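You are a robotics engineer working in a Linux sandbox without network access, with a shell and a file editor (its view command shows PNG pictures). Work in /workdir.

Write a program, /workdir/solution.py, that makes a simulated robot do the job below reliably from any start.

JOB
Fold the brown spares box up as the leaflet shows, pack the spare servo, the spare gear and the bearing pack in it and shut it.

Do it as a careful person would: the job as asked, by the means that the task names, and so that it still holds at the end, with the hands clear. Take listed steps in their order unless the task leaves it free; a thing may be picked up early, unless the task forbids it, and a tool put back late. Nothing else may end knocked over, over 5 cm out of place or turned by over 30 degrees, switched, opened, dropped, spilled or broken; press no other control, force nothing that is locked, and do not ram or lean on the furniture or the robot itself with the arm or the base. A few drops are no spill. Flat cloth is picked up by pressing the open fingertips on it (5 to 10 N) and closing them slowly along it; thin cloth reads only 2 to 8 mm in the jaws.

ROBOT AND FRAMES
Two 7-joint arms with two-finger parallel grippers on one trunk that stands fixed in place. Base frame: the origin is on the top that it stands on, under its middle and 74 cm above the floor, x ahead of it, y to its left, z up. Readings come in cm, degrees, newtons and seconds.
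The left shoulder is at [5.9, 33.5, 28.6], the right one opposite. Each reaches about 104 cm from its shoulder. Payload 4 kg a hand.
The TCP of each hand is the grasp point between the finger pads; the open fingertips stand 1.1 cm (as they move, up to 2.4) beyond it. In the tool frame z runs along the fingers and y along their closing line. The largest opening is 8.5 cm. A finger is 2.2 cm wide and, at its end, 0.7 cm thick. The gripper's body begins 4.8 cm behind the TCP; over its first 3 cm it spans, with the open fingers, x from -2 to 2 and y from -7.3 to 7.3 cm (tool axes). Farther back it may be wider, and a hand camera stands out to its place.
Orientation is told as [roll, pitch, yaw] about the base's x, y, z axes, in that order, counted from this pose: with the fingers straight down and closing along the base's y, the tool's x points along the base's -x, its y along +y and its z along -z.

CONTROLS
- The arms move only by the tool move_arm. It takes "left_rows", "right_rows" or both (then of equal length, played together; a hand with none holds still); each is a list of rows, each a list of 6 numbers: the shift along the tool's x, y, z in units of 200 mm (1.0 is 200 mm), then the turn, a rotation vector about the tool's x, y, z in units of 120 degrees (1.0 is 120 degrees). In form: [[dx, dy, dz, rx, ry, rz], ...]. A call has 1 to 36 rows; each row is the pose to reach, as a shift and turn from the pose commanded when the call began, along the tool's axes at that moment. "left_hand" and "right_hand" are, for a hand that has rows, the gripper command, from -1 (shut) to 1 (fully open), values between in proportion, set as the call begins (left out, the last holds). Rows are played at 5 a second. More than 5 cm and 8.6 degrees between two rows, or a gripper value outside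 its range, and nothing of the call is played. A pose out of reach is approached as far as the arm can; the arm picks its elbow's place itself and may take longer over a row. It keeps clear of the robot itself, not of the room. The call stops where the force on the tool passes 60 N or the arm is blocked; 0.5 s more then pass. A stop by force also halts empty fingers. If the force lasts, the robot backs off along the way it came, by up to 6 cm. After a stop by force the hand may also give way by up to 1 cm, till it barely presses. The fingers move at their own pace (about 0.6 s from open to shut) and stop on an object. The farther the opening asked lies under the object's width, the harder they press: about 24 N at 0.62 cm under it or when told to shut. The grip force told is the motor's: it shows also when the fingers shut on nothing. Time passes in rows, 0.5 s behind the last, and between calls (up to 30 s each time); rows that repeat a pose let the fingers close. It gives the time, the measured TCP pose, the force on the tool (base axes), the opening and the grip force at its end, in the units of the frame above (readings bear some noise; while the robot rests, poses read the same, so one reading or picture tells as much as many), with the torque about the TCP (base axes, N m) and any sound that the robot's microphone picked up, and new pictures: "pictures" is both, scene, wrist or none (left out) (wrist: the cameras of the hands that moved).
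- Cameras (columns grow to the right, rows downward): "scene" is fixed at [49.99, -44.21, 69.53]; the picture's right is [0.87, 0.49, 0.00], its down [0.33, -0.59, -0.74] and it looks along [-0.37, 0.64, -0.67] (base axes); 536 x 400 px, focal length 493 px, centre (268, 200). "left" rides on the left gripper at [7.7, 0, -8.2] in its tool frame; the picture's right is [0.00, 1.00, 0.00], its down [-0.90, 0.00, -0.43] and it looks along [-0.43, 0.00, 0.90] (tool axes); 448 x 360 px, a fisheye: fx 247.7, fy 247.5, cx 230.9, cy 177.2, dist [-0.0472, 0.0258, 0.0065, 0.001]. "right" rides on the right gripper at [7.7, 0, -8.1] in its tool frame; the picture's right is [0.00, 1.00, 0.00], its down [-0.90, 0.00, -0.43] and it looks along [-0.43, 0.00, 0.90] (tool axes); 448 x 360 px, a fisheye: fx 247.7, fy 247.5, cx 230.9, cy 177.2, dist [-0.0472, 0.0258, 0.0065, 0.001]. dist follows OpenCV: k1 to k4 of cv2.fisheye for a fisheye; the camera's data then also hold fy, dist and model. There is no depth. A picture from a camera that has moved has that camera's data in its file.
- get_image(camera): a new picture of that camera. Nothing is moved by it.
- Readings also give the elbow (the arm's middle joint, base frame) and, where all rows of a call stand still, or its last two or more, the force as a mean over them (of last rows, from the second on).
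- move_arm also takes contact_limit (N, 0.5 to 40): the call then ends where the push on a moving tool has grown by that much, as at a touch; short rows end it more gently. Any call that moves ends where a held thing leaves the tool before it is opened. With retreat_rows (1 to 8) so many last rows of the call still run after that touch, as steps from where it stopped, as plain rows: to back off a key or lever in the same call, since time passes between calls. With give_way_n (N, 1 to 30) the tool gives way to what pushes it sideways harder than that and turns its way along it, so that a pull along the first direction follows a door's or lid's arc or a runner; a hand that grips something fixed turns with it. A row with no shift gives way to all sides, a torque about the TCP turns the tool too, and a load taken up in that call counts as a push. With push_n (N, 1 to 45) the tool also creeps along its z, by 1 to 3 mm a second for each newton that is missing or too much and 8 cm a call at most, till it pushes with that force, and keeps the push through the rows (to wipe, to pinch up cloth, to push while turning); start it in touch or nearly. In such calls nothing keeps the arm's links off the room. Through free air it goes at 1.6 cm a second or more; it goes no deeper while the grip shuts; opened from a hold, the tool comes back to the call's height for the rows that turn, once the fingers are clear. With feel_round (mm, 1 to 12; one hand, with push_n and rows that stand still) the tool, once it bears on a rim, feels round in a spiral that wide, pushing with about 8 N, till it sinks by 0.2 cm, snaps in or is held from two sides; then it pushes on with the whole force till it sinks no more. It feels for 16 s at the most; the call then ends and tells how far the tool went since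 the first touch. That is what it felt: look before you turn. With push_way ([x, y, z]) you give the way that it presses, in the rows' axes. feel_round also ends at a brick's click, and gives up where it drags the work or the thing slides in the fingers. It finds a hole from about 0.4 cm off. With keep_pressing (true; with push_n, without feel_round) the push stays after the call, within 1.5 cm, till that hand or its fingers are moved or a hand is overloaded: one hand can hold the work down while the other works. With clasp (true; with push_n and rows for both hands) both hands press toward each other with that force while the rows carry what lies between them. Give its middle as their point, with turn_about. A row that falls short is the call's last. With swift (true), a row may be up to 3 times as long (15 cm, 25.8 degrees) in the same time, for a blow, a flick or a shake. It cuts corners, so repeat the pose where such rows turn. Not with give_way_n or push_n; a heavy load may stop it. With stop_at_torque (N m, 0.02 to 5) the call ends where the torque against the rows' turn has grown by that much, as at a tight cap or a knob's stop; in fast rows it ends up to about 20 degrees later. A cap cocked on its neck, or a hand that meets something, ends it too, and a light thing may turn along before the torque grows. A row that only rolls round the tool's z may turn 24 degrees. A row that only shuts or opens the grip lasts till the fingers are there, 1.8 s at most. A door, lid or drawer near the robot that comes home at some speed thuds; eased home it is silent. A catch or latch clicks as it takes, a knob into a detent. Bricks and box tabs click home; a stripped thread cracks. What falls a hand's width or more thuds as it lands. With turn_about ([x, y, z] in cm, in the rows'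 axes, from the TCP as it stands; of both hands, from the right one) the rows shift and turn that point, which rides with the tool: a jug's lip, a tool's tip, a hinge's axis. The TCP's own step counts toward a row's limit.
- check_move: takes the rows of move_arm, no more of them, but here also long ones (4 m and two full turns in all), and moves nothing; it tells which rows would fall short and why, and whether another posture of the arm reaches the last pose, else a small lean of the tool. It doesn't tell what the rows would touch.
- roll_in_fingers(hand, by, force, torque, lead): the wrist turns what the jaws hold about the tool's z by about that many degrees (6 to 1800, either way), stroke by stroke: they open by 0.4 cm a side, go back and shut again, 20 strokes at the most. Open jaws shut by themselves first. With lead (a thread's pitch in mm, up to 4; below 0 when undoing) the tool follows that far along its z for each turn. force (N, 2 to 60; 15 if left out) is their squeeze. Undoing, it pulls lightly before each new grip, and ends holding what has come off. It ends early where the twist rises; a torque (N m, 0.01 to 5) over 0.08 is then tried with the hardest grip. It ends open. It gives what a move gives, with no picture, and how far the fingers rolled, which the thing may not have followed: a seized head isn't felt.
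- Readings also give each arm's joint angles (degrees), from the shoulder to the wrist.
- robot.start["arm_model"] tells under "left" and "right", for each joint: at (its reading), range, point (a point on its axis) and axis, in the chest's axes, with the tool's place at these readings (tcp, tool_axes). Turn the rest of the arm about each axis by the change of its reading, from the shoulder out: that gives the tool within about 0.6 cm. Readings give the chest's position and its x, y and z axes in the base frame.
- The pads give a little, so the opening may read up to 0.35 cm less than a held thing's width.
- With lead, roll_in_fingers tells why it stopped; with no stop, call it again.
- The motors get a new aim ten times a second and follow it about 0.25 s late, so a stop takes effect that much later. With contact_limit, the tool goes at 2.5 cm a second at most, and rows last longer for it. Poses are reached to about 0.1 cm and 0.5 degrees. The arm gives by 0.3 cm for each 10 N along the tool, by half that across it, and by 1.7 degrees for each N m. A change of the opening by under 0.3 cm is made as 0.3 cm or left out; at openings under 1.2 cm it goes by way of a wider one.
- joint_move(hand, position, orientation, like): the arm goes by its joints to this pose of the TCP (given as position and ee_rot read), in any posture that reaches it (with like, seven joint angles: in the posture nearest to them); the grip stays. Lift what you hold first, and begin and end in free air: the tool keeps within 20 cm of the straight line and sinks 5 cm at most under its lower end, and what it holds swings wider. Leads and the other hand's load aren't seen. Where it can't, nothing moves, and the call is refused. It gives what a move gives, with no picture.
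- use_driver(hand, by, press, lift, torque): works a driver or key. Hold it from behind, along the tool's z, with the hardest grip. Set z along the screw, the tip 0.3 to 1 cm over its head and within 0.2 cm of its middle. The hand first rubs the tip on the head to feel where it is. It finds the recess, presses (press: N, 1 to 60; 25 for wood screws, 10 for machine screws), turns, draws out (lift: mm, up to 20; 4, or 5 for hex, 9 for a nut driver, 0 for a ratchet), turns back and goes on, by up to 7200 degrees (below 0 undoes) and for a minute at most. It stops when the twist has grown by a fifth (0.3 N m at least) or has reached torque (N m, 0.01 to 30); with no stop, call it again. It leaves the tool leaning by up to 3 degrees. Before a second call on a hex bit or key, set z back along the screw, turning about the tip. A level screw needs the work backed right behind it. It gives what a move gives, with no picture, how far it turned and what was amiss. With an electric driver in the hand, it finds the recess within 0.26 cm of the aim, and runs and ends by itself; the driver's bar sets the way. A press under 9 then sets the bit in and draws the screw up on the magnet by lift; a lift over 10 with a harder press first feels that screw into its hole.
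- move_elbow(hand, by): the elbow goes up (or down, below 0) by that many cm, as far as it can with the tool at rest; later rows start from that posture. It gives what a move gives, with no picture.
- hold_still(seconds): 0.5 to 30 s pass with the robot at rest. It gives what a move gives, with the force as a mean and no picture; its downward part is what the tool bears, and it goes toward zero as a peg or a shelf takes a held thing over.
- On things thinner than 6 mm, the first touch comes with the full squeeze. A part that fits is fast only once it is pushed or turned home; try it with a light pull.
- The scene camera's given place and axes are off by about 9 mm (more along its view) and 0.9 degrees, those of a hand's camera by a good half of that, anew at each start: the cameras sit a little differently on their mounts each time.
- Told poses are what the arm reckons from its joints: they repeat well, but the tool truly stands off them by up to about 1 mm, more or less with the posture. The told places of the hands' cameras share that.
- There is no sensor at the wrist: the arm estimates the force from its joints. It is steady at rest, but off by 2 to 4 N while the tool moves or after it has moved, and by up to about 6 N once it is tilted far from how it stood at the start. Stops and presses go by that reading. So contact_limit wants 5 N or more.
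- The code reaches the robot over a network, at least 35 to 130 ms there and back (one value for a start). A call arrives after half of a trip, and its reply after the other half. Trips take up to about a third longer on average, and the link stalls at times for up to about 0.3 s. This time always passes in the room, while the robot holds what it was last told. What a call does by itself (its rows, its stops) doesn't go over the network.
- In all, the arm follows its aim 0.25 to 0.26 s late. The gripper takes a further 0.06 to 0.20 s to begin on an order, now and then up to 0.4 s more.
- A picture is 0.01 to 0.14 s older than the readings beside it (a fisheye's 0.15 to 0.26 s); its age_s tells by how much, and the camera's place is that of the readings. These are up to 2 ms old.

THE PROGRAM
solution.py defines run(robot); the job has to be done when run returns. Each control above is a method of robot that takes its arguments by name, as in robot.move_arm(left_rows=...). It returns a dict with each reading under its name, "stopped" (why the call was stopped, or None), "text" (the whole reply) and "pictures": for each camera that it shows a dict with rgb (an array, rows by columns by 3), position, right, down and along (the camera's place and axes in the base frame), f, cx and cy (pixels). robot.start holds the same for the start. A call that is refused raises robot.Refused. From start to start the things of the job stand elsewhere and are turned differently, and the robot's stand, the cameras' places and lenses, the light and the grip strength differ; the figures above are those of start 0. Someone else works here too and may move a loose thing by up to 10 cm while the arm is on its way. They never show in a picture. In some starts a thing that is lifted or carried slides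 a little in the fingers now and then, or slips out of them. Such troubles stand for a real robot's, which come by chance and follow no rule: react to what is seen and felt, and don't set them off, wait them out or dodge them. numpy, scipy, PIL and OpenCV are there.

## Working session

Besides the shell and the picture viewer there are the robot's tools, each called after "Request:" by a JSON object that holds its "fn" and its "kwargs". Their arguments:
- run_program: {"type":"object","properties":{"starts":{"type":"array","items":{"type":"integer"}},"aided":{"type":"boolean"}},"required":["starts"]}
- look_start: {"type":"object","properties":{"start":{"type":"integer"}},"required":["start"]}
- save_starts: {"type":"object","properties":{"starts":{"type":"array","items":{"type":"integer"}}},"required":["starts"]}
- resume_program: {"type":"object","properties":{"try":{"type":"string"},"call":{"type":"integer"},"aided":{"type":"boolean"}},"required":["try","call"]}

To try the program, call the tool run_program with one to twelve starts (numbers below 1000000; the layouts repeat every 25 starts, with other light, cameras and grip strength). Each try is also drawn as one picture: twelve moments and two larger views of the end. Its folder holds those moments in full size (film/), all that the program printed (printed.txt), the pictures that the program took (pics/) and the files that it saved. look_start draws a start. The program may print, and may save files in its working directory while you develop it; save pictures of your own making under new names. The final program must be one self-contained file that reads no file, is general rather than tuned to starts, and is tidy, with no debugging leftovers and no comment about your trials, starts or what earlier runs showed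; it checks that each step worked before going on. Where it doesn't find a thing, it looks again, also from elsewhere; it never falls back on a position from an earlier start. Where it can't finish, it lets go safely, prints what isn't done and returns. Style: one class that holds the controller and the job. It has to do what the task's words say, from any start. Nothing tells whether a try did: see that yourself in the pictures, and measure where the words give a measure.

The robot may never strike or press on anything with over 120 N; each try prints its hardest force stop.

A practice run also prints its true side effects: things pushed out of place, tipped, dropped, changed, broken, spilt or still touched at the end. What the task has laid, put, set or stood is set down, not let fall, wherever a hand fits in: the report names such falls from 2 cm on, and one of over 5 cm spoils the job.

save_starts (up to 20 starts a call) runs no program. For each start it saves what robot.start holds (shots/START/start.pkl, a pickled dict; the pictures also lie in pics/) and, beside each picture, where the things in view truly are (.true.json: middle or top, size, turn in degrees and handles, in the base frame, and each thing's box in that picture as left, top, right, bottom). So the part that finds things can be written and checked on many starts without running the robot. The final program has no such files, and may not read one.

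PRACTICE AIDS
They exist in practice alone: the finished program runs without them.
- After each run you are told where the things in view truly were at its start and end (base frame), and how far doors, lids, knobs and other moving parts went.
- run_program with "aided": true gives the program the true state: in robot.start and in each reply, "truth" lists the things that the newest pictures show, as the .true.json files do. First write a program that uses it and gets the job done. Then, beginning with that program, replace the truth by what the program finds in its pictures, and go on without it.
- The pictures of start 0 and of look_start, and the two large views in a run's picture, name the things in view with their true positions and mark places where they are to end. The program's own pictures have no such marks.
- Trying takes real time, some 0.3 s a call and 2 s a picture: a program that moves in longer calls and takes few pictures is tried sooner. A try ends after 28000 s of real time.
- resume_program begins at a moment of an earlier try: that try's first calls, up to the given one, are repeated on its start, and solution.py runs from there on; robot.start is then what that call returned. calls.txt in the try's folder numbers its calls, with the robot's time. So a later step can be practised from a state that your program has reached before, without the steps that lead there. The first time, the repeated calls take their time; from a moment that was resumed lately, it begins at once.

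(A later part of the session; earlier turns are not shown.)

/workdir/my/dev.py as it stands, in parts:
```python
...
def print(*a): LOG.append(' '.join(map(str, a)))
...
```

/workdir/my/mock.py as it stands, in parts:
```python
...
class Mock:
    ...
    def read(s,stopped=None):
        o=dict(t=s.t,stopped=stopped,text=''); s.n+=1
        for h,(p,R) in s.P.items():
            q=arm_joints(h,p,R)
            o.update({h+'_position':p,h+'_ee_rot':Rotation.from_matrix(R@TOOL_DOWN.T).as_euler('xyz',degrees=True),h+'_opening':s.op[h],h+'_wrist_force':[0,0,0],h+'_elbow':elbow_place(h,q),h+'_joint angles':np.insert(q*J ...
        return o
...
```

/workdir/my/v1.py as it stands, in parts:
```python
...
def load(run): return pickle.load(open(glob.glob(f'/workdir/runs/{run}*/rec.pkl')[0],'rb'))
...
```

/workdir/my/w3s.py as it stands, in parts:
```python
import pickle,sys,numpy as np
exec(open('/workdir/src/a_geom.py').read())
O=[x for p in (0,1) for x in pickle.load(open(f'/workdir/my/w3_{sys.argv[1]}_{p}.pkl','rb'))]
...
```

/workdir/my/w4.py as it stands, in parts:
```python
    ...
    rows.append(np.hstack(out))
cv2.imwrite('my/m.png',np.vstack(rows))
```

```bash
cd /workdir && head -12 runs/106_start216/printed.txt | cut -c1-330; cat src/d_plan.py
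```

```text
leaflet (array([  32.,   -4., -150.]), [(array([  9.5, -52.5,   0. ]), array([-0.7,  0.7,  0. ]))])
start left [50.4 46.8 23.4] J [-22.4, 25.0, -7.4, 88.6, 3.4, 66.5, -30.5] plan [-17.3  24.6   0.   88.8   0.1  66.4 -27.7] elbow [22.1, 40.19, 66.79] [22.7 38.2 66.8] room 4.228738594055176 [36.2 39.  35.9 33.8 32.3 30.6 25.  18.3 10.6  4.2]
start right [27.7 22.8  8.6] J [34.4, 48.3, -39.8, 106.5, -100.3, -9.5, -57.6] plan [ 60.1  40.5   0.  107.5 -86.5  16.9 -83.5] elbow [32.11, -16.01, 56.9] [19.6 -9.3 60.6] room 3.8994951248168945 [11.5 11.2 11.7 12.2  8.6  3.9  5.4  6.8  7.5  4.3]
play right [[28.0, 23.0, 11.0], [27.0, 23.0, 12.0], [27.0, 23.0, 14.0], [27.0, 23.0, 16.0], [26.0, 23.0, 17.0], [26.0, 22.0, 19.0], [26.0, 21.0, 20.0], [25.0, 20.0, 21.0], [25.0, 19.0, 22.0], [25.0, 18.0, 23.0], [25.0, 16.0, 24.0], [25.0, 15.0, 25.0], [25.0, 13.0, 26.0], [25.0, 11.0, 26.0]]
-> stopped in row 3 (right hand): the arm was blocked (upper arm on something outside); the commanded pose is now the measured one
  left [50.4 46.8 23.4] J [-22.4, 25.0, -7.4, 88.6, 3.4, 66.5, -30.5] plan [-17.3  24.6   0.   88.8   0.1  66.4 -27.7] elbow [22.1, 40.19, 66.79] [22.7 38.2 66.8] room 4.228738594055176 [36.2 39.  35.9 33.8 32.3 30.6 25.  18.3 10.6  4.2]
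  right [27.  23.3 11.6] J [26.1, 51.5, -53.7, 106.1, -100.7, -16.7, -41.5] plan [ 59.3  37.7   0.  107.3 -82.   20.4 -76.7] elbow [35.59, -19.31, 55.21] [ 19.1 -10.9  61.9] room -1.0502524375915527 [12.5 10.5 12.7  8.6  4.4 -1.1  1.2  3.3  5.4  4.7]
play left [[49.0, 51.0, 24.0], [46.0, 55.0, 25.0], [44.0, 58.0, 25.0], [41.0, 61.0, 26.0], [38.0, 64.0, 26.0], [35.0, 67.0, 27.0], [31.0, 69.0, 27.0], [28.0, 71.0, 28.0], [24.0, 72.0, 29.0], [20.0, 73.0, 29.0], [16.0, 74.0, 30.0], [13.0, 74.0, 30.0]]
-> None
  left [13.5 74.5 29.9] J [-69.3, 16.3, 14.5, 89.1, -4.4, 75.2, 5.0] plan [-79.9  16.3   0.   88.7  -0.2  75.    0.5] elbow [9.69, 44.4, 68.92] [ 8.1 44.6 69. ] room 4.194519805908203 [42.6 39.3 35.8 33.9 31.8 30.5 24.2 17.9 11.5  4.2]
  right [27.  23.3 11.6] J [26.1, 51.5, -53.7, 106.1, -100.7, -16.7, -41.6] plan [ 59.3  37.7   0.  107.3 -82.   20.4 -76.6] elbow [35.59, -19.31, 55.21] [ 19.1 -10.9  61.9] room -1.0502524375915527 [12.5 10.5 12.7  8.6  4.4 -1.1  1.2  3.3  5.4  4.7]
play left [[13.0, 74.0, 30.0]]

    # --------------------------------------------------------------------------------- planning
    @staticmethod
    def placed(pose, stroke, index):
        """The places and orientations of a stroke's variant in the base frame."""
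        return to_world(pose, stroke.places[index]), spin(Z, pose[2]) @ stroke.turns[index]

    def reach_costs(self, hand, poses, stroke):
        """What each variant of a stroke costs this arm, for each pose of the thing that it acts on."""
        poses = np.reshape(poses, (-1, 1, 1, 3))
        places = to_world(poses, stroke.places[:, stroke.samples])
        turns = spin(Z, poses[..., 2]) @ stroke.turns[:, stroke.samples]
        joints = arm_joints(hand, places, turns)
        across = -np.sign(SHOULDER[hand][1]) * places[..., -1, 1]
        cost = stroke.cost + shortfall(joint_room(joints).min(-1), 9.0, 0.0) + 0.06 * np.maximum(across, 0.0)
        cost += 1.5 * (np.abs(joints[..., 5]).max(-1) / 90.0) ** 2
        cost += 0.2 * np.maximum((-np.sign(SHOULDER[hand][1]) * joints[..., 0]).max(-1) - 95.0, 0.0)
        if stroke.presses:                      # an outstretched arm gives way, the more so with a leaning hand
            tilts = np.degrees(np.arccos(np.clip(-turns[..., 2, 2], -1.0, 1.0)))
            cost += shortfall((joints[..., 2] - 0.05 * tilts ** 2).min(-1), 20.0, 0.0) / 2
        cost[np.abs(np.diff(joints, axis=-2)).max((-1, -2), initial=0) > 100] = np.inf
        able = np.isfinite(cost)
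        balls = arm_balls(hand, places[able], turns[able], stroke.openings.max(), elbow_place(hand, joints[able]))
        cost[able] += shortfall(self.room_gap(balls).min(-1), 4.0, 1.0)
        return cost

    def assign(self, pose, name):
        """The best way to do a step with the box at pose: its cost, the working hand and both variants."""
        def balls(hand, stroke, variants, samples):
            places, turns = (part[:, samples] for part in self.placed(pose, stroke, variants))
            return arm_balls(hand, places, turns, stroke.openings.max())

        step, best = self.steps[name], (np.inf, None, None, None)
        for hand in HANDS:
            cost = self.reach_costs(hand, pose, step.work).T - step.least
            if cost.min() + step.hold.cost.min() >= best[0]:
                continue
            cost = cost + self.reach_costs(OTHER[hand], pose, step.hold)
            i, k = np.unravel_index(np.argsort(cost + step.crowding, axis=None)[:16], cost.shape)
            gap = arms_gap(balls(hand, step.work, i, step.work.samples), balls(OTHER[hand], step.hold, k, step.beside))
            total = cost[i, k] + shortfall(gap.min(-1), *HAND_MARGIN)
            n = int(np.argmin(total))
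            if total[n] < best[0]:
                best = (float(total[n]), hand, i[n], k[n])
        return best

    def box_room(self, poses, angles, needed=()):
        """By how much the box, and some needed points, would stay on the table and off what is fixed."""
        poses = np.reshape(poses, (-1, 1, 3))
        bearing = [[x, y, 0.0] for x in (-6.5, 6.5) for y in (-9.0, 9.0)] + [[0.0, 14.0, 0.0]] + list(needed)
        clear = self.room_distance(to_world(poses, box_rim(angles))).min(-1) - 1.5
        return np.minimum(clear, inside(self.table, to_world(poses, bearing)).min(-1) - 1.0)

    def tow_leg(self, poses, stroke):
        """The best hand and variant to slide the box through poses, or None."""
        costs = np.array([self.reach_costs(hand, poses, stroke).max(0) for hand in HANDS])
        hand, index = np.unravel_index(np.argmin(costs), costs.shape)
        return SimpleNamespace(hand=HANDS[hand], index=index, poses=poses) if costs.min() < 14 else None

    def tow_legs(self, start, goal, angles, stroke, vias=()):
        """Straight legs that bring the box to goal, or None; vias are stops that have served before."""
        goal = np.append(goal[:2], start[2] + wrap(goal[2] - start[2]))
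        least = min(*self.box_room([start, goal], angles), 0.0) - 0.5
        scatter = np.array([12.0, 12.0, 25.0 if raised_sides(angles) else 0.0])
        ways = [[], *([*vias[n:]] for n in reversed(range(len(vias))))]
        for attempt in range(150):
            shares = np.sort(self.random.uniform(0.0, 1.0, (1 + (attempt > 80), 3)), 0)
            detours = self.random.normal(0, min(attempt / 40, 1), shares.shape) * scatter
            ways.append(start + (goal - start) * shares + detours)
        for way in ways:
            stops = [start, *(via + 360.0 * np.round((start[2] - via[2]) / 360.0) * Z for via in way), goal]
            paths = [np.linspace(a, b, int(np.abs((b - a) / [2.0, 2.0, 4.0]).max()) + 2)
                     for a, b in zip(stops, stops[1:])]
            if self.box_room(np.concatenate(paths), angles).min() >= least:
                legs = [self.tow_leg(poses, stroke) for poses in paths]
                if all(legs):
                    return legs
        return None

    def step_room(self, poses, name, angles):
        """What a step costs for the box being near an edge or a fixed thing."""
        work, support = self.steps[name].work, self.steps[name].support
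        moving = [crease for crease in PANELS if len({state.get(crease) for state in work.states}) > 1]
        states = [{**angles, **{crease: work.states[j].get(crease, 0.0) for crease in moving}}
                  for j in work.samples[1::2]]
        return shortfall(np.min([self.box_room(poses, state, support) for state in states], 0), 2.0, 0.0) / 3

    def next_station(self, poses, bounds, stages, here, angles):
        """Of poses, the one at which the most of the next steps go well: the pose, those steps, and the way there."""
        def worth_at(k, exact):
            steps, worth, state = [], -np.abs(wrap(poses[k] - here)) @ toll, angles
            for stage in stages:
                ranked = sorted((bounds[name][k], name) for name in stage)
                for bound, name in ranked:
                    cost = bound
                    if exact and bound < (FAIR_COST if steps else np.inf):
                        cost = self.step_room(poses[k], name, state)[0] + self.assign(poses[k], name)[0]
                    if cost < (FAIR_COST if steps else np.inf):
                        steps.append((name, cost))
                        worth, state = worth + FAIR_COST - cost, {**state, **OUTCOME[name]}
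                if not set(stage) <= {name for name, _ in steps}:
                    break
            return worth if steps else -np.inf, steps

        toll = np.array([0.08, 0.08, 0.05] if raised_sides(angles) else [0.25, 0.25, 1e3])
        stroke = tow_stroke(angles)
        hopes = np.array([worth_at(k, False)[0] for k in range(len(poses))])
        best, station = -100.0, None
        for k in np.argsort(-hopes):
            if hopes[k] <= best:
                break
            worth, steps = worth_at(k, True)
            legs = self.tow_legs(here, poses[k], angles, stroke) if worth > best else None
            if legs:
                best, station = worth, (poses[k], steps, legs)
        if station is None:
            raise Unfinished(f"no place was found where both arms can fold the {stages[0][0]}")
        return station

    def make_plan(self):
        """Choose the order of the steps and where the box stands for each; the flat blank cannot be turned."""
        def grid(spacing, yaws):
            offsets = np.stack(np.meshgrid(*[np.arange(-75.0, 76.0, spacing)] * 2, yaws), -1).reshape(-1, 3)
            reach = [np.linalg.norm((self.pose + offsets)[:, :2] - SHOULDER[hand][:2], axis=-1) for hand in HANDS]
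            return self.pose + offsets[np.max(reach, 0) < 74]

        poses = np.concatenate([grid(1.5, [0.0]), grid(3.0, np.setdiff1d(np.arange(-180.0, 180.0, 15.0), 0.0))])
        poses = poses[(poses[:, 0] > -3) & (self.box_room(poses, self.angles) > -8)]
        stages = remaining(STAGES, self.done)
        bounds, angles = {}, self.angles
        for stage in stages:
            for name in stage:
                step, bounds[name] = self.steps[name], self.step_room(poses, name, angles)
                for batch in np.array_split(np.flatnonzero(bounds[name] < np.inf), 20):
                    cost = np.min([self.reach_costs(hand, poses[batch], step.work) for hand in HANDS], 0)
                    bounds[name][batch] += (cost + (step.hold.cost + step.crowding).min(1)).min(1) - step.least + 0.5
            for name in stage:
                angles = {**angles, **OUTCOME[name]}
        self.plan, here, angles = [], self.pose, self.angles
        while stages:
            here, steps, legs = self.next_station(poses, bounds, stages, here, angles)
            for name, cost in steps:
                self.plan.append(SimpleNamespace(name=name, pose=here, cost=cost, legs=legs, rim=box_rim(angles)))
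                angles, legs = {**angles, **OUTCOME[name]}, []
            stages = remaining(stages, dict(steps))

    def in_the_way(self, spots):
        """By how much items at these spots would lie within the room that the plan still needs."""
        gaps = []
        for entry in self.plan:
            for poses, margin in [(entry.pose, 5.0), *((leg.poses[:, None], 1.5) for leg in entry.legs)]:
                gaps.append(cdist(spots[:, :2], to_world(poses, entry.rim).reshape(-1, 3)[:, :2]).min(1) - margin)
        return ITEM_RADIUS - np.min(gaps, 0)

    def grasp_costs(self, hand, name, poses, height=0.0):
        """What each way of grasping an item costs this arm, for each of its poses."""
        stroke = self.grasps[name]
        cost = self.reach_costs(hand, poses, stroke)
        k, i = np.nonzero(np.isfinite(cost))
        places = to_world(poses[k], stroke.places[i, -1]) + height * Z
        opening = stroke.widths[i].max(initial=0.0) + 1.2
        gap = self.loose_gap(hand_balls(places, spin(Z, poses[k, 2]) @ stroke.turns[i, -1], opening), besides=name)
        cost[k, i] += shortfall(gap, 1.2, -0.4)
        return cost

    def choose_grasp(self, name, goals, tolls, height):
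        """The best hand, grasp and goal to move an item by, or None."""
        costs = np.array([self.grasp_costs(hand, name, self.items[name][None])
                          + self.grasp_costs(hand, name, goals, height) + tolls[:, None] for hand in HANDS])
        hand, goal, index = np.unravel_index(np.argmin(costs), costs.shape)
        return (HANDS[hand], index, goals[goal]) if costs.min() < np.inf else None

    def free_spots(self, name):
        """Poses on the bare table, out of the plan's way, where an item may wait."""
        spots = GROUND[::4, ::4].reshape(-1, 3)
        spots = spots[(inside(self.table, spots) > 6) & (self.room_distance(spots + 3 * Z) > 8)]
        spots = spots[self.in_the_way(spots) < -1.5]
        spots = spots[cdist(spots, to_world(self.pose, box_rim(self.angles))).min(1) > 8]
        spots = spots[self.loose_gap((spots[:, None], np.array([7.0])), besides=name) > 0]
        return np.concatenate([spots + yaw * Z for yaw in range(0, 360, 60)])
```

```bash
cd /workdir && grep -n -A28 "front wall t=" runs/105_start205/log.txt | cut -c1-200 | head -48; grep -B6 -A4 "433 STOP" runs/105_start201/log.txt | cut -c1-200; grep "^plan" runs/105_start205/log.txt runs/105_start218/log.txt | cut -c1-400
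```

```text
42:== 384 front wall t=688
43-  by left x -1.0 0.0 0.0 z 0.0 0.0 -1.0 hold 0.0 5.4 2.6 z -0.0 -0.6 -0.8
44-    399 STOP stopped in row 9 (right hand): the arm was blocked (hand on something outside); the commanded pose is now the measured one
45-    400 STOP stopped in row 1 (right hand): the arm was blocked (hand on something outside); the commanded pose is now the measured one
46-    401 STOP stopped in row 1 (right hand): the arm was blocked (hand on something outside); the commanded pose is now the measured one
47-  hold NOTE none [ 0.5 -0.1 -0.7] 
48-  NOTE unlikely
49-  look 407 [ 33.6  15.8 122. ] err [-0.15, 0.04, -0.21]  {'iw': (71, 66), 'fw': (2, 1)}
50-  NOTE close ['right', 'right', 'scene']
51-  NOTE unlikely
52-  look 423 [ 33.6  15.8 122. ] err [-0.09, 0.06, 0.04]  {'iw': (71, 66), 'fw': (2, 1)}
53-  FAILED front wall
54:== 423 front wall t=741
55-  by left x -1.0 0.0 -0.2 z 0.2 -0.0 -1.0 hold 0.0 5.4 2.6 z -0.0 -0.6 -0.8
56-    440 STOP stopped in row 3 (right hand): the arm was blocked (hand on something outside); the commanded pose is now the measured one
57-    441 STOP stopped in row 2 (right hand): the arm was blocked (hand on something outside); the commanded pose is now the measured one
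58-  hold NOTE none [-0.8  1.2  2. ] 
59-  NOTE unlikely
60-  look 447 [ 33.6  15.8 122. ] err [-0.13, 0.1, -0.25]  {'iw': (72, 66), 'fw': (1, 1)}
61-  NOTE close ['right', 'right', 'scene']
62-  NOTE unlikely
63-  look 463 [ 33.6  15.8 122. ] err [-0.06, 0.08, -0.08]  {'iw': (71, 66), 'fw': (2, 1)}
64-  FAILED front wall
65:== 463 front wall t=798
66-  by right x 1.0 -0.0 0.2 z 0.2 -0.0 -1.0 hold 0.0 5.4 2.6 z -0.0 -0.6 -0.8
67-  hold [-0.02, 0.02] [ 0.3  1.5 39.1] 
68-  look 494 [ 33.6  15.8 122. ] err [-0.18, 0.2, -0.14]  {'iw': (35, 30), 'fw': (50, 49)}
69-== 494 wall top t=853
70-  NOTE unwind 495 left [-81.6, -9.5, -148.0, 120.5, 33.8, 61.5, -27.2] [ 74.8   7.9   0.  121.3  36.4  66.8 -36.1]
71-  by right x -0.0 -1.0 -0.0 z 0.2 -0.0 -1.0 hold 0.0 5.9 3.0 z -0.0 -0.6 -0.8
72-  hold [0.01, 0.03] [ 2.2  1.9 44.4] 
73-  roll True peak 12 
74-    536 heard: click, click
75-  look 548 [ 33.8  16.  123. ] err [-0.13, 0.14, -0.13]  {'ls': (89, 89), 'fw': (85, 89), 'rs': (90, 89)}
76-== 548 left lid wing t=944
77-  by right x 1.0 -0.0 0.0 z 0.0 0.0 -1.0 hold 3.0 16.6 3.0 z 0.0 0.6 -0.8
78-  hold [-0.01, -0.01] [-1.3 -1.1 36.9] 
79-  edge True -0.1 lag 0.59 z 0.0 F 13.2 5.0 
80-  look 581 [ 33.7  15.9 122. ] err [-0.16, -0.09, 0.05]  {'llw': (97, 94)}
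81-== 581 right lid wing t=1018
82-  by right x 1.0 -0.0 -0.0 z -0.0 -0.2 -1.0 hold -4.5 19.6 2.6 z 0.0 0.6 -0.8
83-  hold [0.01, -0.03] [ 1.3 -2.1 38.2] 
84-  edge True -0.39 lag 0.88 z 0.24 F 13.4 -0.9 
85-  look 617 [ 33.7  15.8 122. ] err [-0.15, 0.11, -0.01]  {'rlw': (92, 96)}
86-== 617 lid flap t=1082
87-  tow 634 [ 34.  16. 122.] -> [ 39.6  21.7 136.7] goal [ 40.  22. 137.]
88-  by left x 0.0 1.0 0.0 z 0.0 0.0 -1.0 hold -3.6 17.4 2.9 z 0.2 0.2 -0.9
89-  hold [0.01, -0.01] [-4.4  8.8 37.7] 
  look 388 [ 33.5  27.7 -12. ] err [0.22, 0.05, -0.31]  {'iw': (37, 36), 'fw': (48, 49)}
== 388 wall top t=740
  by right x -0.0 -1.0 0.0 z -0.2 0.0 -1.0 hold 0.0 5.9 3.0 z -0.0 -0.6 -0.8
  hold [-0.02, 0.01] [-2.3  2.4 44.7] 
  roll True peak 16 
    430 heard: click, click
    433 STOP stopped in row 3 (right hand): the arm was blocked; the commanded pose is now the measured one
  look 442 [ 33.5  27.6 -12. ] err [-0.02, -0.24, -1.9]  {'ls': (85, 89), 'fw': (91, 89), 'rs': (90, 89)}
== 442 right lid wing t=823
  tow 461 [ 33.  27. -14.] -> [ 24.8  12.6 -12.4] goal [ 21.  -3. -12.]
  tow 482 [ 25.  13. -12.] -> [ 21.3  -3.1 -11.9] goal [ 21.  -3. -12.]
runs/105_start205/log.txt:plan [ 20.  -9. 166.] 135s  | [ 25.  12. 166.] ls:3 rs:4 lbe:5 lfe:2 | [ 29.  15. -14.] rbe:5 rfe:4 iw:1 fw:4 wt:5 rlw:5 lf:4 llw:8 bw:4 lid:7
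runs/105_start205/log.txt:plan [ 25.  13. 167.] 57s  | [ 34.  16. 122.] rbe:5 rfe:3 iw:2 fw:2 wt:1 llw:6 rlw:4 | [ 40.  22. 137.] lf:5 bw:1 | [ 37.  28. 182.] lid:5
runs/105_start218/log.txt:plan [ 18. -13. 167.] 184s  | [ 27.   7. 167.] ls:3 rs:4 lfe:1 lbe:1 | [ 30.   8. 317.] rfe:0 rbe:3 iw:6 fw:2 wt:5 rlw:5 lf:3 llw:4 bw:2 lid:7
```

View /workdir/runs/105_start218/film.png

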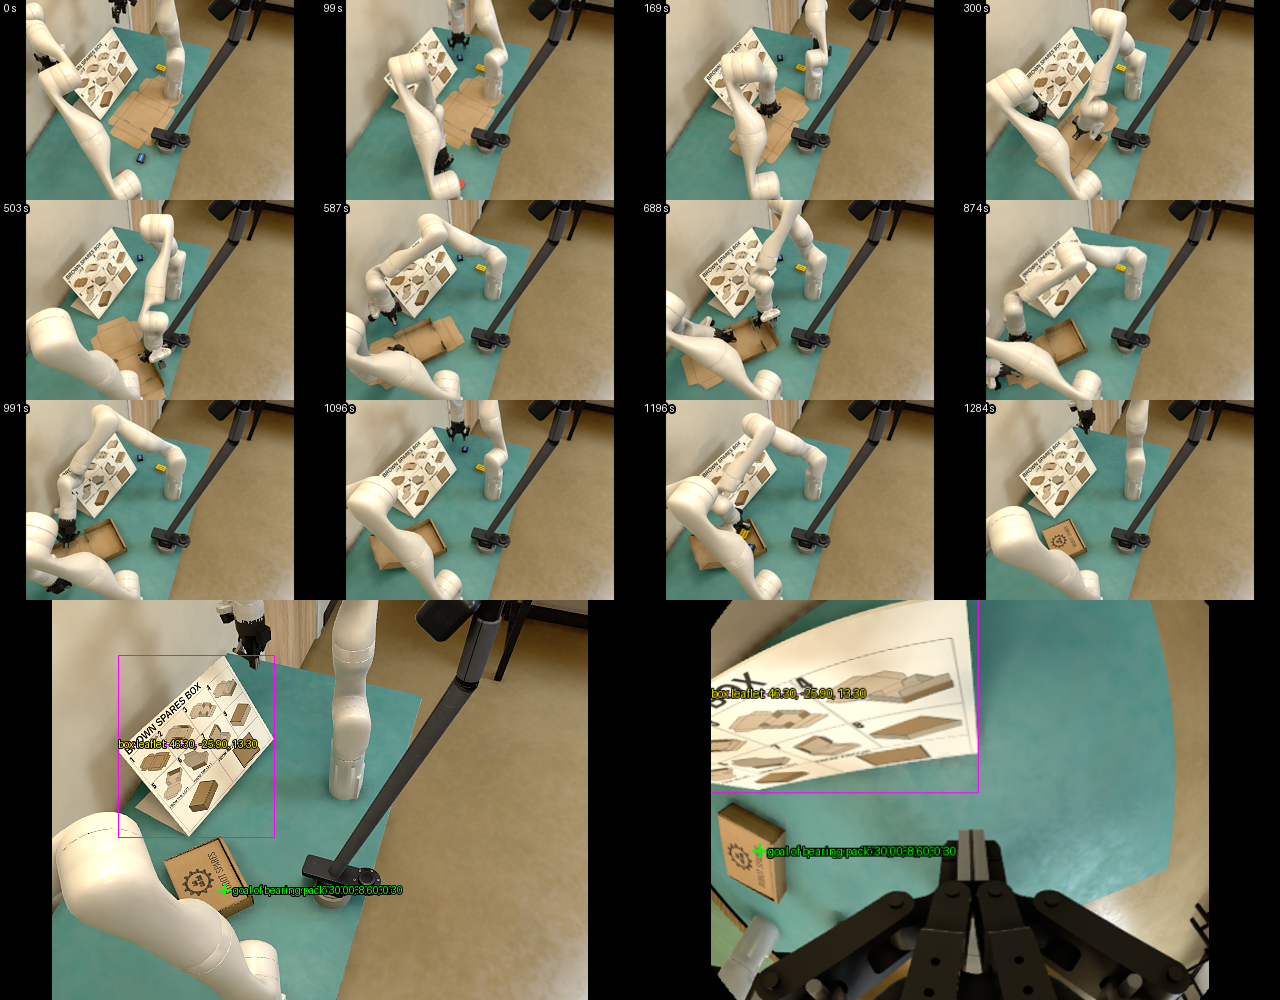

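```bash
cd /workdir && ls runs/105_start218/pics | wc -l; ls runs/105_start218/pics | head -8; ls runs/105_start218/film | head -30 | tr '\n' ' '; grep -v "^plan" runs/105_start218/log.txt | cut -c1-150 | grep -E "==|tow|carry|by" | head -60
```

```text
304
000_left.json
000_left.png
000_right.json
000_right.png
000_scene.json
000_scene.png
005_left.json
005_left.png
00_0s.png 01_99s.png 02_169s.png 03_300s.png 04_503s.png 05_587s.png 06_688s.png 07_874s.png 08_991s.png 09_1096s.png 10_1196s.png 11_1284s.png   carry 32 spare servo [ 10.  11. -88.] -> [ 33.8 -53.8 -63.3] True ([34.0, -53.8, 1.0], 0)
  carry 48 spare gear [15. 21.  0.] -> [ 6.4 22.8  0. ] True ([6.1, 23.1, 1.0], 0)
  carry 71 spare gear [ 6. 23.  0.] -> [  5.9 -50.1   0. ] True ([6.0, -50.1, 1.0], 0)
  tow 89 [ 18. -13. 167.] -> [ 23.2  -1.2 166.6] goal [ 27.   7. 167.]
  tow 107 [ 23.  -1. 167.] -> [ 26.7   6.7 165.3] goal [ 27.   7. 167.]
== 143 left side t=238
  by left x -1.0 0.0 0.0 z 0.0 0.2 -1.0 hold 3.8 3.0 2.9 z -0.3 0.0 -0.9
== 179 right side t=300
  by right x 1.0 -0.0 0.0 z 0.0 0.0 -1.0 hold -4.0 -4.0 2.9 z 0.4 0.4 -0.8
== 217 left front ear t=362
  by left x -1.0 0.0 0.0 z 0.0 0.0 -1.0 hold 3.4 10.6 2.9 z 0.2 -0.2 -0.9
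== 244 left back ear t=414
  by right x -0.7 -0.7 0.0 z 0.0 0.0 -1.0 hold 5.0 11.0 2.9 z -0.4 -0.4 -0.8
== 272 right front ear t=469
  tow 293 [ 26.   7. 167.] -> [  11.5   17.8 -136.5] goal [ 30.   8. 317.]
  tow 312 [  11.   18. -137.] -> [ 29.6   8.2 -43.5] goal [ 30.   8. 317.]
  by right x 0.0 1.0 0.0 z 0.0 0.0 -1.0 hold -4.0 10.8 3.0 z -0.0 -0.3 -0.9
== 337 right back ear t=576
  by right x 0.0 1.0 0.0 z 0.0 0.0 -1.0 hold -5.0 11.0 2.9 z 0.4 -0.4 -0.8
== 364 inner wall t=624
  by right x 0.0 1.0 -0.0 z -0.2 0.0 -1.0 hold 0.0 5.3 2.7 z -0.0 -0.3 -0.9
== 399 front wall t=674
  by right x -1.0 0.0 0.0 z 0.0 0.0 -1.0 hold 0.0 5.4 2.6 z -0.0 -0.6 -0.8
== 429 wall top t=718
  by right x -0.0 -1.0 -0.0 z 0.2 -0.0 -1.0 hold 0.0 5.9 3.0 z -0.0 -0.6 -0.8
== 483 right lid wing t=800
  by right x 1.0 -0.0 -0.0 z 0.0 0.2 -1.0 hold -4.5 22.4 3.0 z -0.0 -0.6 -0.8
== 524 lid flap t=882
  by left x 0.0 1.0 0.0 z 0.0 0.0 -1.0 hold 4.0 17.0 2.9 z -0.4 0.4 -0.8
== 561 left lid wing t=928
  by left x 1.0 -0.0 0.0 z 0.0 -0.2 -1.0 hold 4.0 17.0 2.9 z -0.4 0.4 -0.8
== 597 back wall t=991
  by left x 0.0 1.0 0.0 z 0.0 0.0 -1.0 hold 2.0 -1.0 2.9 z 0.4 0.4 -0.8
== 627 pack spare servo
  carry 654 spare servo [ 34. -54. -65.] -> [ 33.3 -62.5 -84.5] True ([33.6, -62.4, 1.0], 0)
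  carry 678 spare servo [ 33. -63. -85.] -> [ 25.7  10.6 -91.6] True ([25.3, 10.8, 1.3], 0)
== 678 pack spare gear
  carry 701 spare gear [  6. -50.   0.] -> [31.7 11.   0. ] True ([32.0, 10.8, 1.3], 0)
== 701 pack bearing pack
  carry 723 bearing pack [ 18. -49.  -9.] -> [33.   4.3 71.8] True ([32.1, 4.1, 1.4], 0)
== 723 lid t=1196
  by left x 0.0 0.9 -0.5 z -0.0 -0.5 -0.9 hold -0.6 -4.8 7.1 z 0.3 0.5 -0.9
```

View /workdir/runs/105_start205/film.png

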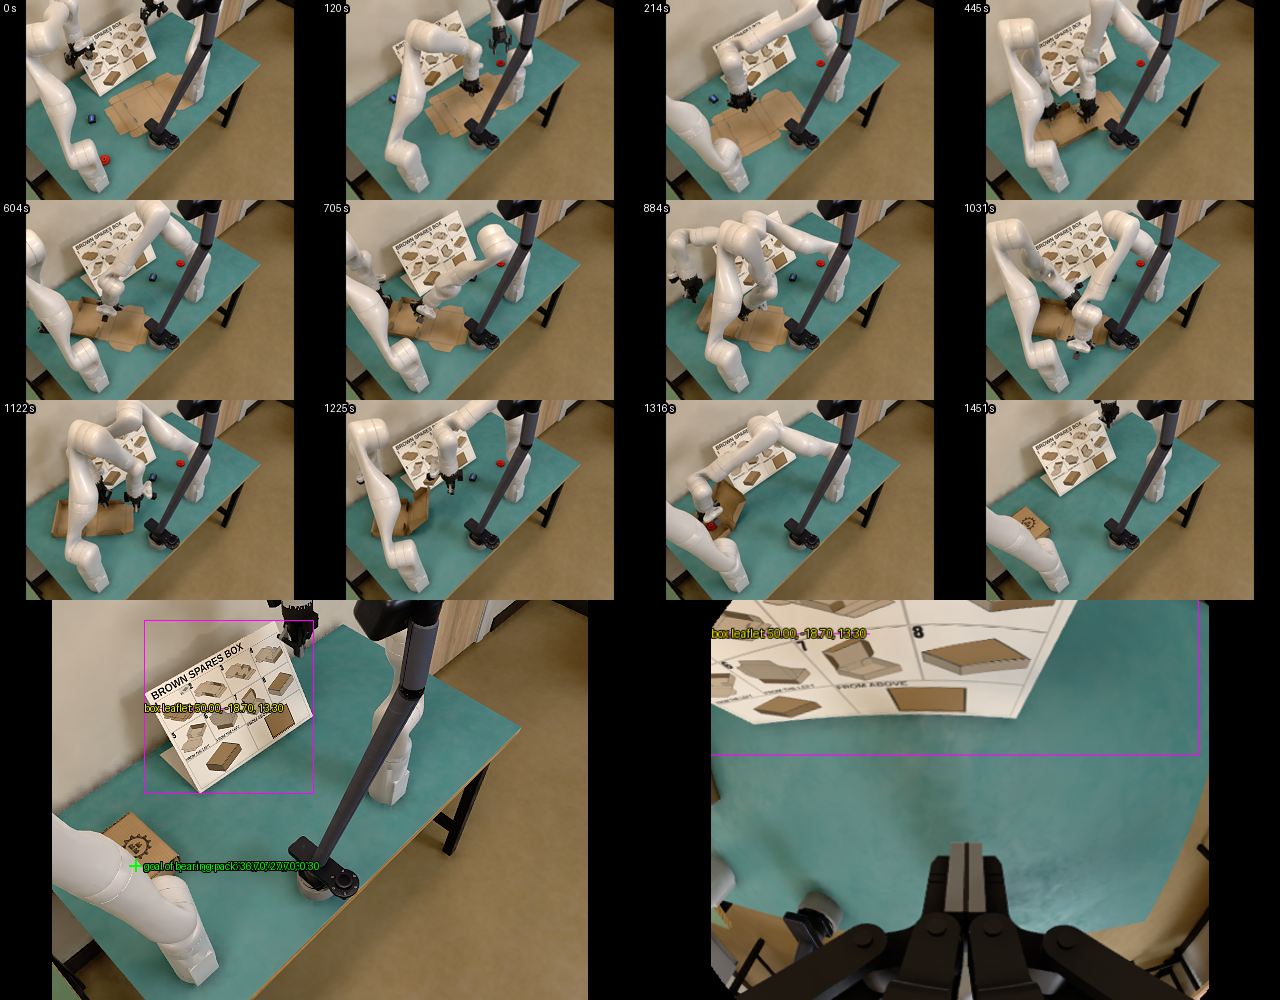

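```bash
cd /workdir && python - <<'F'
import cv2,glob,numpy as np
fs=sorted(glob.glob('runs/105_start218/pics/*_scene.png'))
a=cv2.imread(fs[0],0); 
x0,y0,x1,y1=110,150,165,225
T=a[y0:y1,x0:x1]
last=None
for f in fs:
    b=cv2.imread(f,0); r=cv2.matchTemplate(b[y0-20:y1+20,x0-20:x1+20],T,cv2.TM_CCOEFF_NORMED); _,m,_,l=cv2.minMaxLoc(r)
    if m>0.7:
        d=(l[0]-20,l[1]-20)
        if d!=last: print(f[-14:],d,round(m,2))
        last=d; lf=f
    
print([f[-13:-10] for f in fs])
F
```

```text
/000_scene.png (0, 0) 1.0
/095_scene.png (-1, 0) 0.83
/176_scene.png (-2, -1) 0.89
/204_scene.png (-3, -1) 0.86
/341_scene.png (-9, -3) 0.74
/377_scene.png (-10, -3) 0.72
/404_scene.png (-9, -3) 0.74
/442_scene.png (-10, -3) 0.74
/529_scene.png (-9, -3) 0.74
/645_scene.png (-10, -3) 0.74
['000', '014', '040', '059', '086', '095', '106', '114', '125', '165', '176', '204', '215', '244', '253', '272', '283', '301', '312', '322', '331', '341', '349', '367', '377', '395', '404', '431', '442', '461', '473', '516', '529', '558', '570', '595', '606', '632', '645', '662', '689', '713', '736', '758', '768', '791']
```

```bash
cd /workdir && python - <<'F'
import cv2,glob,numpy as np
ims=[]
for n in ['086','095','106','114','165','176','204','283','301','312','322','331']:
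    b=cv2.imread(f'runs/105_start218/pics/{n}_scene.png')[40:360,20:340].copy(); cv2.putText(b,n,(5,20),0,0.7,(0,0,255),2); ims.append(b)
cv2.imwrite('my/m.png',np.vstack([np.hstack(ims[i:i+4]) for i in (0,4,8)]))
import pickle
S=pickle.load(open('runs/105_start218/states.pkl','rb'))
import sys; sys.path.insert(0,'.')
exec(open('src/a_geom.py').read())
print(pickle.loads(S[143])[1])
F
```

```text
(array([ 49., -26., -98.]), [(array([ 68., -79.,   0.]), array([-1.,  0.,  0.]))])
```

View /workdir/my/m.png

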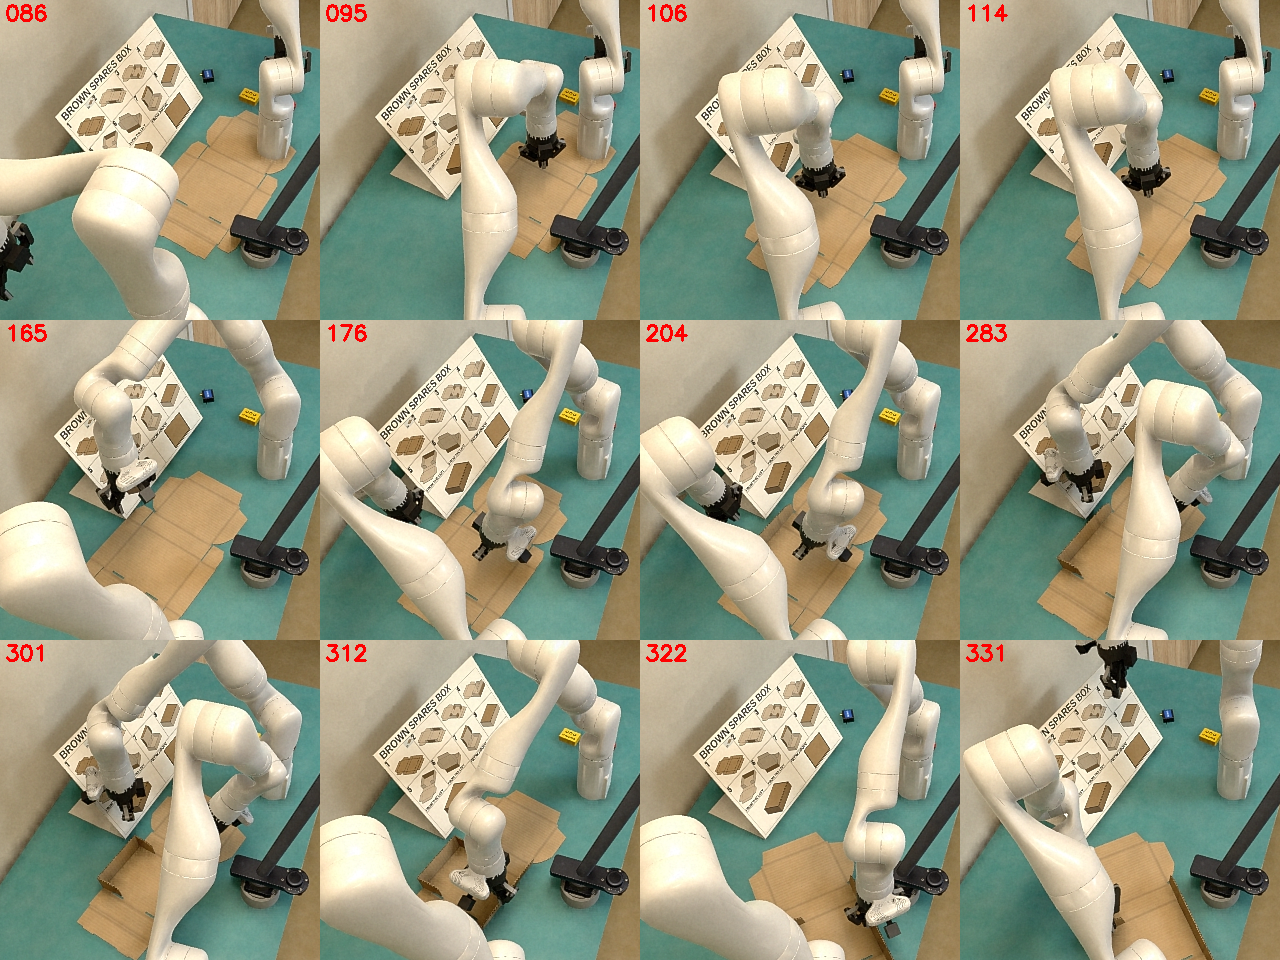

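```bash
cd /workdir && cat src/e_see.py; grep -n "^def \|^class " src/b_vision.py
```

```text
    # ----------------------------------------------------------------------------------- seeing
    def robot_balls(self):
        return [np.concatenate(part) for part in zip(post_balls(), *map(self.standing_balls, HANDS))]

    def shoot(self, cameras=CAMERAS):
        """Pictures with the arms at rest, each with where the robot's parts were."""
        self.wait(0.5)
        balls = self.robot_balls()
        return [(camera, self.robot.get_image(camera=camera)["pictures"][camera], balls) for camera in cameras]

    def views_of(self, shots):
        return [make_view(camera, picture, self.gains[camera], self.mounts[camera], balls)
                for camera, picture, balls in shots]

    def peek(self, hand, spot, height, earlier):
        """Take a hand's camera over a spot, turned unlike the earlier times, which it adds to."""
        stroke = view_stroke(height)
        pose = np.array([spot[0], spot[1], 0.0])
        places, turns = self.placed(pose, stroke, slice(None))
        cost = self.reach_costs(hand, pose, stroke)[0]
        cost += shortfall(self.loose_gap(hand_balls(places[:, 0], turns[:, 0])), 4.0, 2.0)
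        for turn in earlier:
            cost += 6.0 * np.maximum(turns[:, 0, :, 0] @ turn[:, 0], 0.0)
        best = np.argmin(cost)
        if cost[best] == np.inf:
            return []
        earlier.append(turns[best, 0])
        try:
            self.go(hand, places[best, 0], turns[best, 0])
        except Unfinished:
            return []
        return self.shoot([hand])

    def lookouts(self, spot):
        """Pictures from one high place after another, those near a spot first."""
        spots = GROUND[::22, ::22].reshape(-1, 3)
        spots = spots[inside(self.table, spots) > 0]
        for place in spots[np.argsort(np.linalg.norm(spots[:, :2] - spot[:2], axis=-1))]:
            for hand in sorted(HANDS, key=lambda hand: abs(np.linalg.norm(place - SHOULDER[hand]) - 50.0)):
                shots = self.peek(hand, place, 30.0, [])
                if shots:
                    yield shots
                    break

    def survey(self):
        """Find the table, the leaflet, the blank and the items from high up."""
        shots = [(camera, picture, self.robot_balls()) for camera, picture in self.robot.start["pictures"].items()]
        for hand in HANDS:
            self.follow(hand, [self.position[hand] + 6.0 * Z, self.perch(hand)])
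        shots += self.shoot(HANDS)
        for twist in (0.0, 50.0, -50.0):
            for hand in HANDS:
                self.settle_posture(hand, twist)
            shots += self.shoot()
            for camera in CAMERAS:
                self.gains[camera] = colour_gains([picture for name, picture, _ in shots if name == camera])
            views = self.views_of(shots)
            self.table = find_table(views)
            if self.table is not None:
                break
        else:
            raise Unfinished("the table was not seen")
        walls = find_walls(views, self.table)
        self.room = room_distances(find_leaflet(views, self.table, walls), walls)
        self.pose = locate_box(views, self.table, {}).pose
        more = self.lookouts(self.pose)
        while not self.calibrate(views):
            shots = next(more, None)
            if shots is None:
                raise Unfinished("the blank was not found")
            views += self.views_of(shots)
            self.pose = locate_box(views, self.table, {}).pose
        for name in ITEMS:
            if not self.see_item(name, views):
                self.seek_item(name)

    def calibrate(self, views):
        """Fit the flat blank together with the errors of the cameras' mounts.  Returns whether that worked."""
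        for view in views:
            if view.camera == "scene":
                aim_mount(view, self.pose)
        fit = fit_box(views, self.pose, {}, {}, tune=True)
        if is_sound(fit):
            self.pose = fit.pose
            self.mounts.update({view.camera: view.mount for view in views})
        for view in views:
            view.mount = self.mounts[view.camera]
        return is_sound(fit)

    def study_blank(self):
        """Look at the flat blank closely from several sides, to know both hand cameras well."""
        shots = []
        for hand in HANDS:
            earlier = []
            for spot, height in (((0, -8, 0), 16.0), ((0, 14, 0), 18.0), ((0, 2, 0), 22.0)):
                shots += self.peek(hand, to_world(self.pose, spot), height, earlier)
        shots += self.shoot(["scene"])
        self.calibrate(self.views_of(shots))

    def see_item(self, name, views, sought=False):
        """Note where the views show an item; one that is sought may have tumbled.  Returns whether they show it."""
        found, old = list(sightings(views, name, self.table)), self.items.get(name)
        if sought and not found:
            found = list(sightings(views, name, self.table, tumbled=True))
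        if not found:
            return False
        near = [(pose, doubt) for pose, doubt in found if old is not None and np.linalg.norm(pose[:2] - old[:2]) < 12.0]
        pose, doubt = min(near or found, key=lambda sighting: sighting[1])
        if old is None or sought or doubt < 0.25 or np.linalg.norm(pose[:2] - old[:2]) > 1.0 + 3.0 * doubt:
            yaw = 0.0 if old is None else old[2]
            pose[2] = 0.0 if name == "spare gear" else yaw + wrap(2 * (pose[2] - yaw)) / 2
            self.items[name] = pose
        return True

    def seek_item(self, name):
        """Look for an item from other places."""
        for shots in self.lookouts(self.items.get(name, np.zeros(3))):
            if self.see_item(name, self.views_of(shots), sought=True):
                return
        raise Unfinished(f"the {name} was not found")

    def close_shots(self, name):
        """Pictures of a crease from above, one from either side of it."""
        _, crease, outward, _ = PANELS[name]
        shots = []
        for offset in (-6.0, 6.0):
            spot = to_world(self.pose, on_panel(self.angles, name, *crease) + offset * outward)
            hands = sorted(HANDS, key=lambda hand: np.linalg.norm(spot - self.position[hand]))
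            tries = (self.peek(hand, spot, height, []) for height in (17.0, 28.0) for hand in hands)
            shots += next(filter(None, tries), [])
        return shots + self.shoot(["scene"])

    def look(self, step=None, likely=True, shots=None):
        """Bring the box's pose up to date and, after a step that is likely to have worked or not, its creases.

        Returns whether the arms could stay where they are for that.
        """
        guesses = [{**self.angles, **OUTCOME[step]}, self.angles][::1 if likely else -1] if step else [self.angles]
        names = list(ENOUGH.get(step, ()))
        views, more = self.views_of(shots or self.shoot()), self.lookouts(self.pose)
        for peeks in range(5):
            for searching in (False, True):
                fit = read_box(views, guesses, names, self.pose, self.table if searching else None)
                if is_sound(fit):
                    self.pose, self.angles = fit.pose, fit.angles
                    for name in ITEMS:
                        self.see_item(name, views)
                    return not peeks
            views = views[-3:] + self.views_of(next(more, []))
        raise Unfinished("the box was lost from sight")
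4:def chroma(rgb):
10:def colour_gains(pictures):
21:def make_view(camera, picture, gains, mount, robot_balls):
54:def camera_frame(view):
60:def lens_stretch(dist, angle):
64:def project(view, points):
77:def unproject(view, pixels, height):
91:def sample(image, pixels):
97:def inside(polygon, points):
104:def find_table(views):
120:def over_table(view, table):
125:def search(views, evidence, points, weights, allowed, yaws):
152:def find_walls(views, table):
168:def find_leaflet(views, table, walls):
184:def outline_points(spacing):
205:def rim_creases():
217:def folded(pose, angles, panels, points):
223:def box_rim(angles):
228:def search_box(views, table, angles, near=None):
242:def silhouette(view, pose, angles):
262:def match_edges(view, pose, angles, reach):
287:def aim_mount(view, pose):
299:def fit_box(views, pose, angles, free, reaches=(1.5, 0.8, 0.4, 0.3), tune=False):
334:def merit(fit):
338:def is_sound(fit):
344:def locate_box(views, table, angles, near=None):
350:def in_sight(view, pose, angles, points):
362:def likeness(views, pose, angles):
382:def read_creases(views, pose, guess, names):
393:def read_box(views, guesses, names, near, table=None):
409:def item_corners(name, tumbled):
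421:def sightings(views, name, table, tumbled=False):
```

```bash
cd /workdir && python - <<'F'
import pickle,glob,json,numpy as np,re
exec(open('src/a_geom.py').read())
for d in sorted(glob.glob('runs/105*')+glob.glob('runs/102*')+glob.glob('runs/098*')+glob.glob('runs/09[3-7]*')):
    try: S=pickle.load(open(d+'/states.pkl','rb'))
    except Exception: continue
    if not S: continue
    R=pickle.loads(S[min(S)])[1]
    print(d[5:],R[0],[(p[:2].round().tolist(),n[:2].round(1).tolist()) for p,n in R[1]])
F
ls runs/105_start218/pics | head -20 | tr '\n' ' '; ls my
```

```text
093_start11 [  44.    1. -102.] [([65.0, -50.0], [-1.0, 0.0])]
093_start15 [-17.  -4.  94.] [([-37.0, 52.0], [1.0, 0.0])]
093_start17 [-10. -29.  90.] [([-33.0, 39.0], [1.0, 0.0])]
093_start18 [ 45. -25. -98.] [([65.0, -81.0], [-1.0, -0.0])]
093_start19 [-19.  28.  86.] [([-35.0, 80.0], [1.0, 0.0])]
093_start45 [  42.  -23. -100.] [([65.0, -80.0], [-1.0, 0.0]), ([-7.0, 46.0], [1.0, 0.0])]
098_start25 [-21.  26.  98.] [([-40.0, 84.0], [1.0, 0.0])]
098_start27 [  44.   16. -102.] [([63.0, -48.0], [-1.0, -0.0])]
098_start33 [-13.  29.  84.] [([-28.0, 85.0], [1.0, -0.0])]
098_start39 [  31.    1. -152.] [([11.0, -52.0], [-0.7, 0.7])]
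098_start46 [-23.   8.  90.] [([-36.0, 64.0], [1.0, 0.0])]
098_start47 [-11. -31.  92.] [([-28.0, 44.0], [1.0, 0.0])]
098_start48 [ 43.   5. -88.] [([63.0, -48.0], [-1.0, 0.0])]
098_start49 [-19. -20.  88.] [([-34.0, 39.0], [1.0, 0.0])]
102_start43 [  45.  -26. -100.] [([64.0, -80.0], [-1.0, 0.0])]
102_start44 [-18.  28.  84.] [([-34.0, 80.0], [1.0, 0.0])]
102_start46 [-23.   8.  90.] [([-35.0, 64.0], [1.0, 0.0])]
102_start49 [-19. -20.  88.] [([-34.0, 39.0], [1.0, 0.0])]
105_start201 [ 47. -18. -84.] [([63.0, -80.0], [-1.0, 0.0])]
105_start202 [  45.   16. -102.] [([64.0, -49.0], [-1.0, -0.0])]
105_start205 [ 51. -18. -92.] [([64.0, -80.0], [-1.0, 0.0])]
105_start206 [ 45. -11. -74.] [([64.0, -79.0], [-1.0, 0.0])]
105_start208 [-26.  24.  60.] [([-36.0, 84.0], [1.0, 0.0])]
105_start210 [  40.  -23. -106.] [([58.0, -84.0], [-1.0, 0.0])]
105_start211 [  45.    1. -106.] [([65.0, -49.0], [-1.0, 0.0])]
105_start214 [  33.    2. -150.] [([10.0, -52.0], [-0.7, 0.7])]
105_start216 [  32.   -4. -150.] [([10.0, -52.0], [-0.7, 0.7])]
105_start218 [ 49. -26. -98.] [([68.0, -79.0], [-1.0, 0.0])]
105_start220 [  42.  -21. -102.] [([62.0, -78.0], [-1.0, 0.0])]
105_start223 [ 43.   6. -86.] [([64.0, -47.0], [-1.0, 0.0])]
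000_left.json 000_left.png 000_right.json 000_right.png 000_scene.json 000_scene.png 005_left.json 005_left.png 006_right.json 006_right.png 012_left.json 012_left.png 013_right.json 013_right.png 014_scene.json 014_scene.png 020_right.json 020_right.png 038_left.json 038_left.png after.txt
before.txt
blobs.pkl
dev.py
e1.py
e10.py
e11.py
e12.py
e13.py
e14.py
e15.py
e16.py
e17.py
e18.py
e19.py
e2.py
e20.py
e21.py
e22.py
e23.py
e24.py
e25.py
e26.py
e27.py
e28.py
e29.py
e3.py
e30.py
e31.py
e32.py
e33.py
e34.py
e35.py
e36.py
e37.py
e38.py
e4.py
e5.py
e6.py
e7.py
e8.py
e9.py
ed.py
g1.py
hands.png
jc.py
jt.py
jv.py
last.sh
lay.py
leafA.png
leafB.png
lg.sh
lib0.py
m.png
m2.png
mk.sh
mock.py
mont.py
o0.png
o1.png
o1.txt
o2.png
o2.txt
off.py
orthoall.png
p1.py
p2.py
p3.py
s10.py
scenes.png
scenes2.png
src_081
src_093
src_old
t1.py
t2.py
t3.py
t4.py
t5.py
t6.py
t7.py
t8.py
t9.py
tile.py
v1.py
v10.py
v11.py
v12.py
v13.py
v14.py
v15.py
v16.py
v2.py
v3.py
v5.py
v6.py
v7.py
v8.py
v9.py
w1.py
w2.py
w3.py
w3_a_0.pkl
w3_a_1.pkl
w3s.py
w4.py
world.pkl
x1.py
x2.py
x3.py
x4.py
x5.py
x6.py
x7.py
x8.py
x9.py
y1.py
y2.py
y3.py
y4.py
z1.py
```

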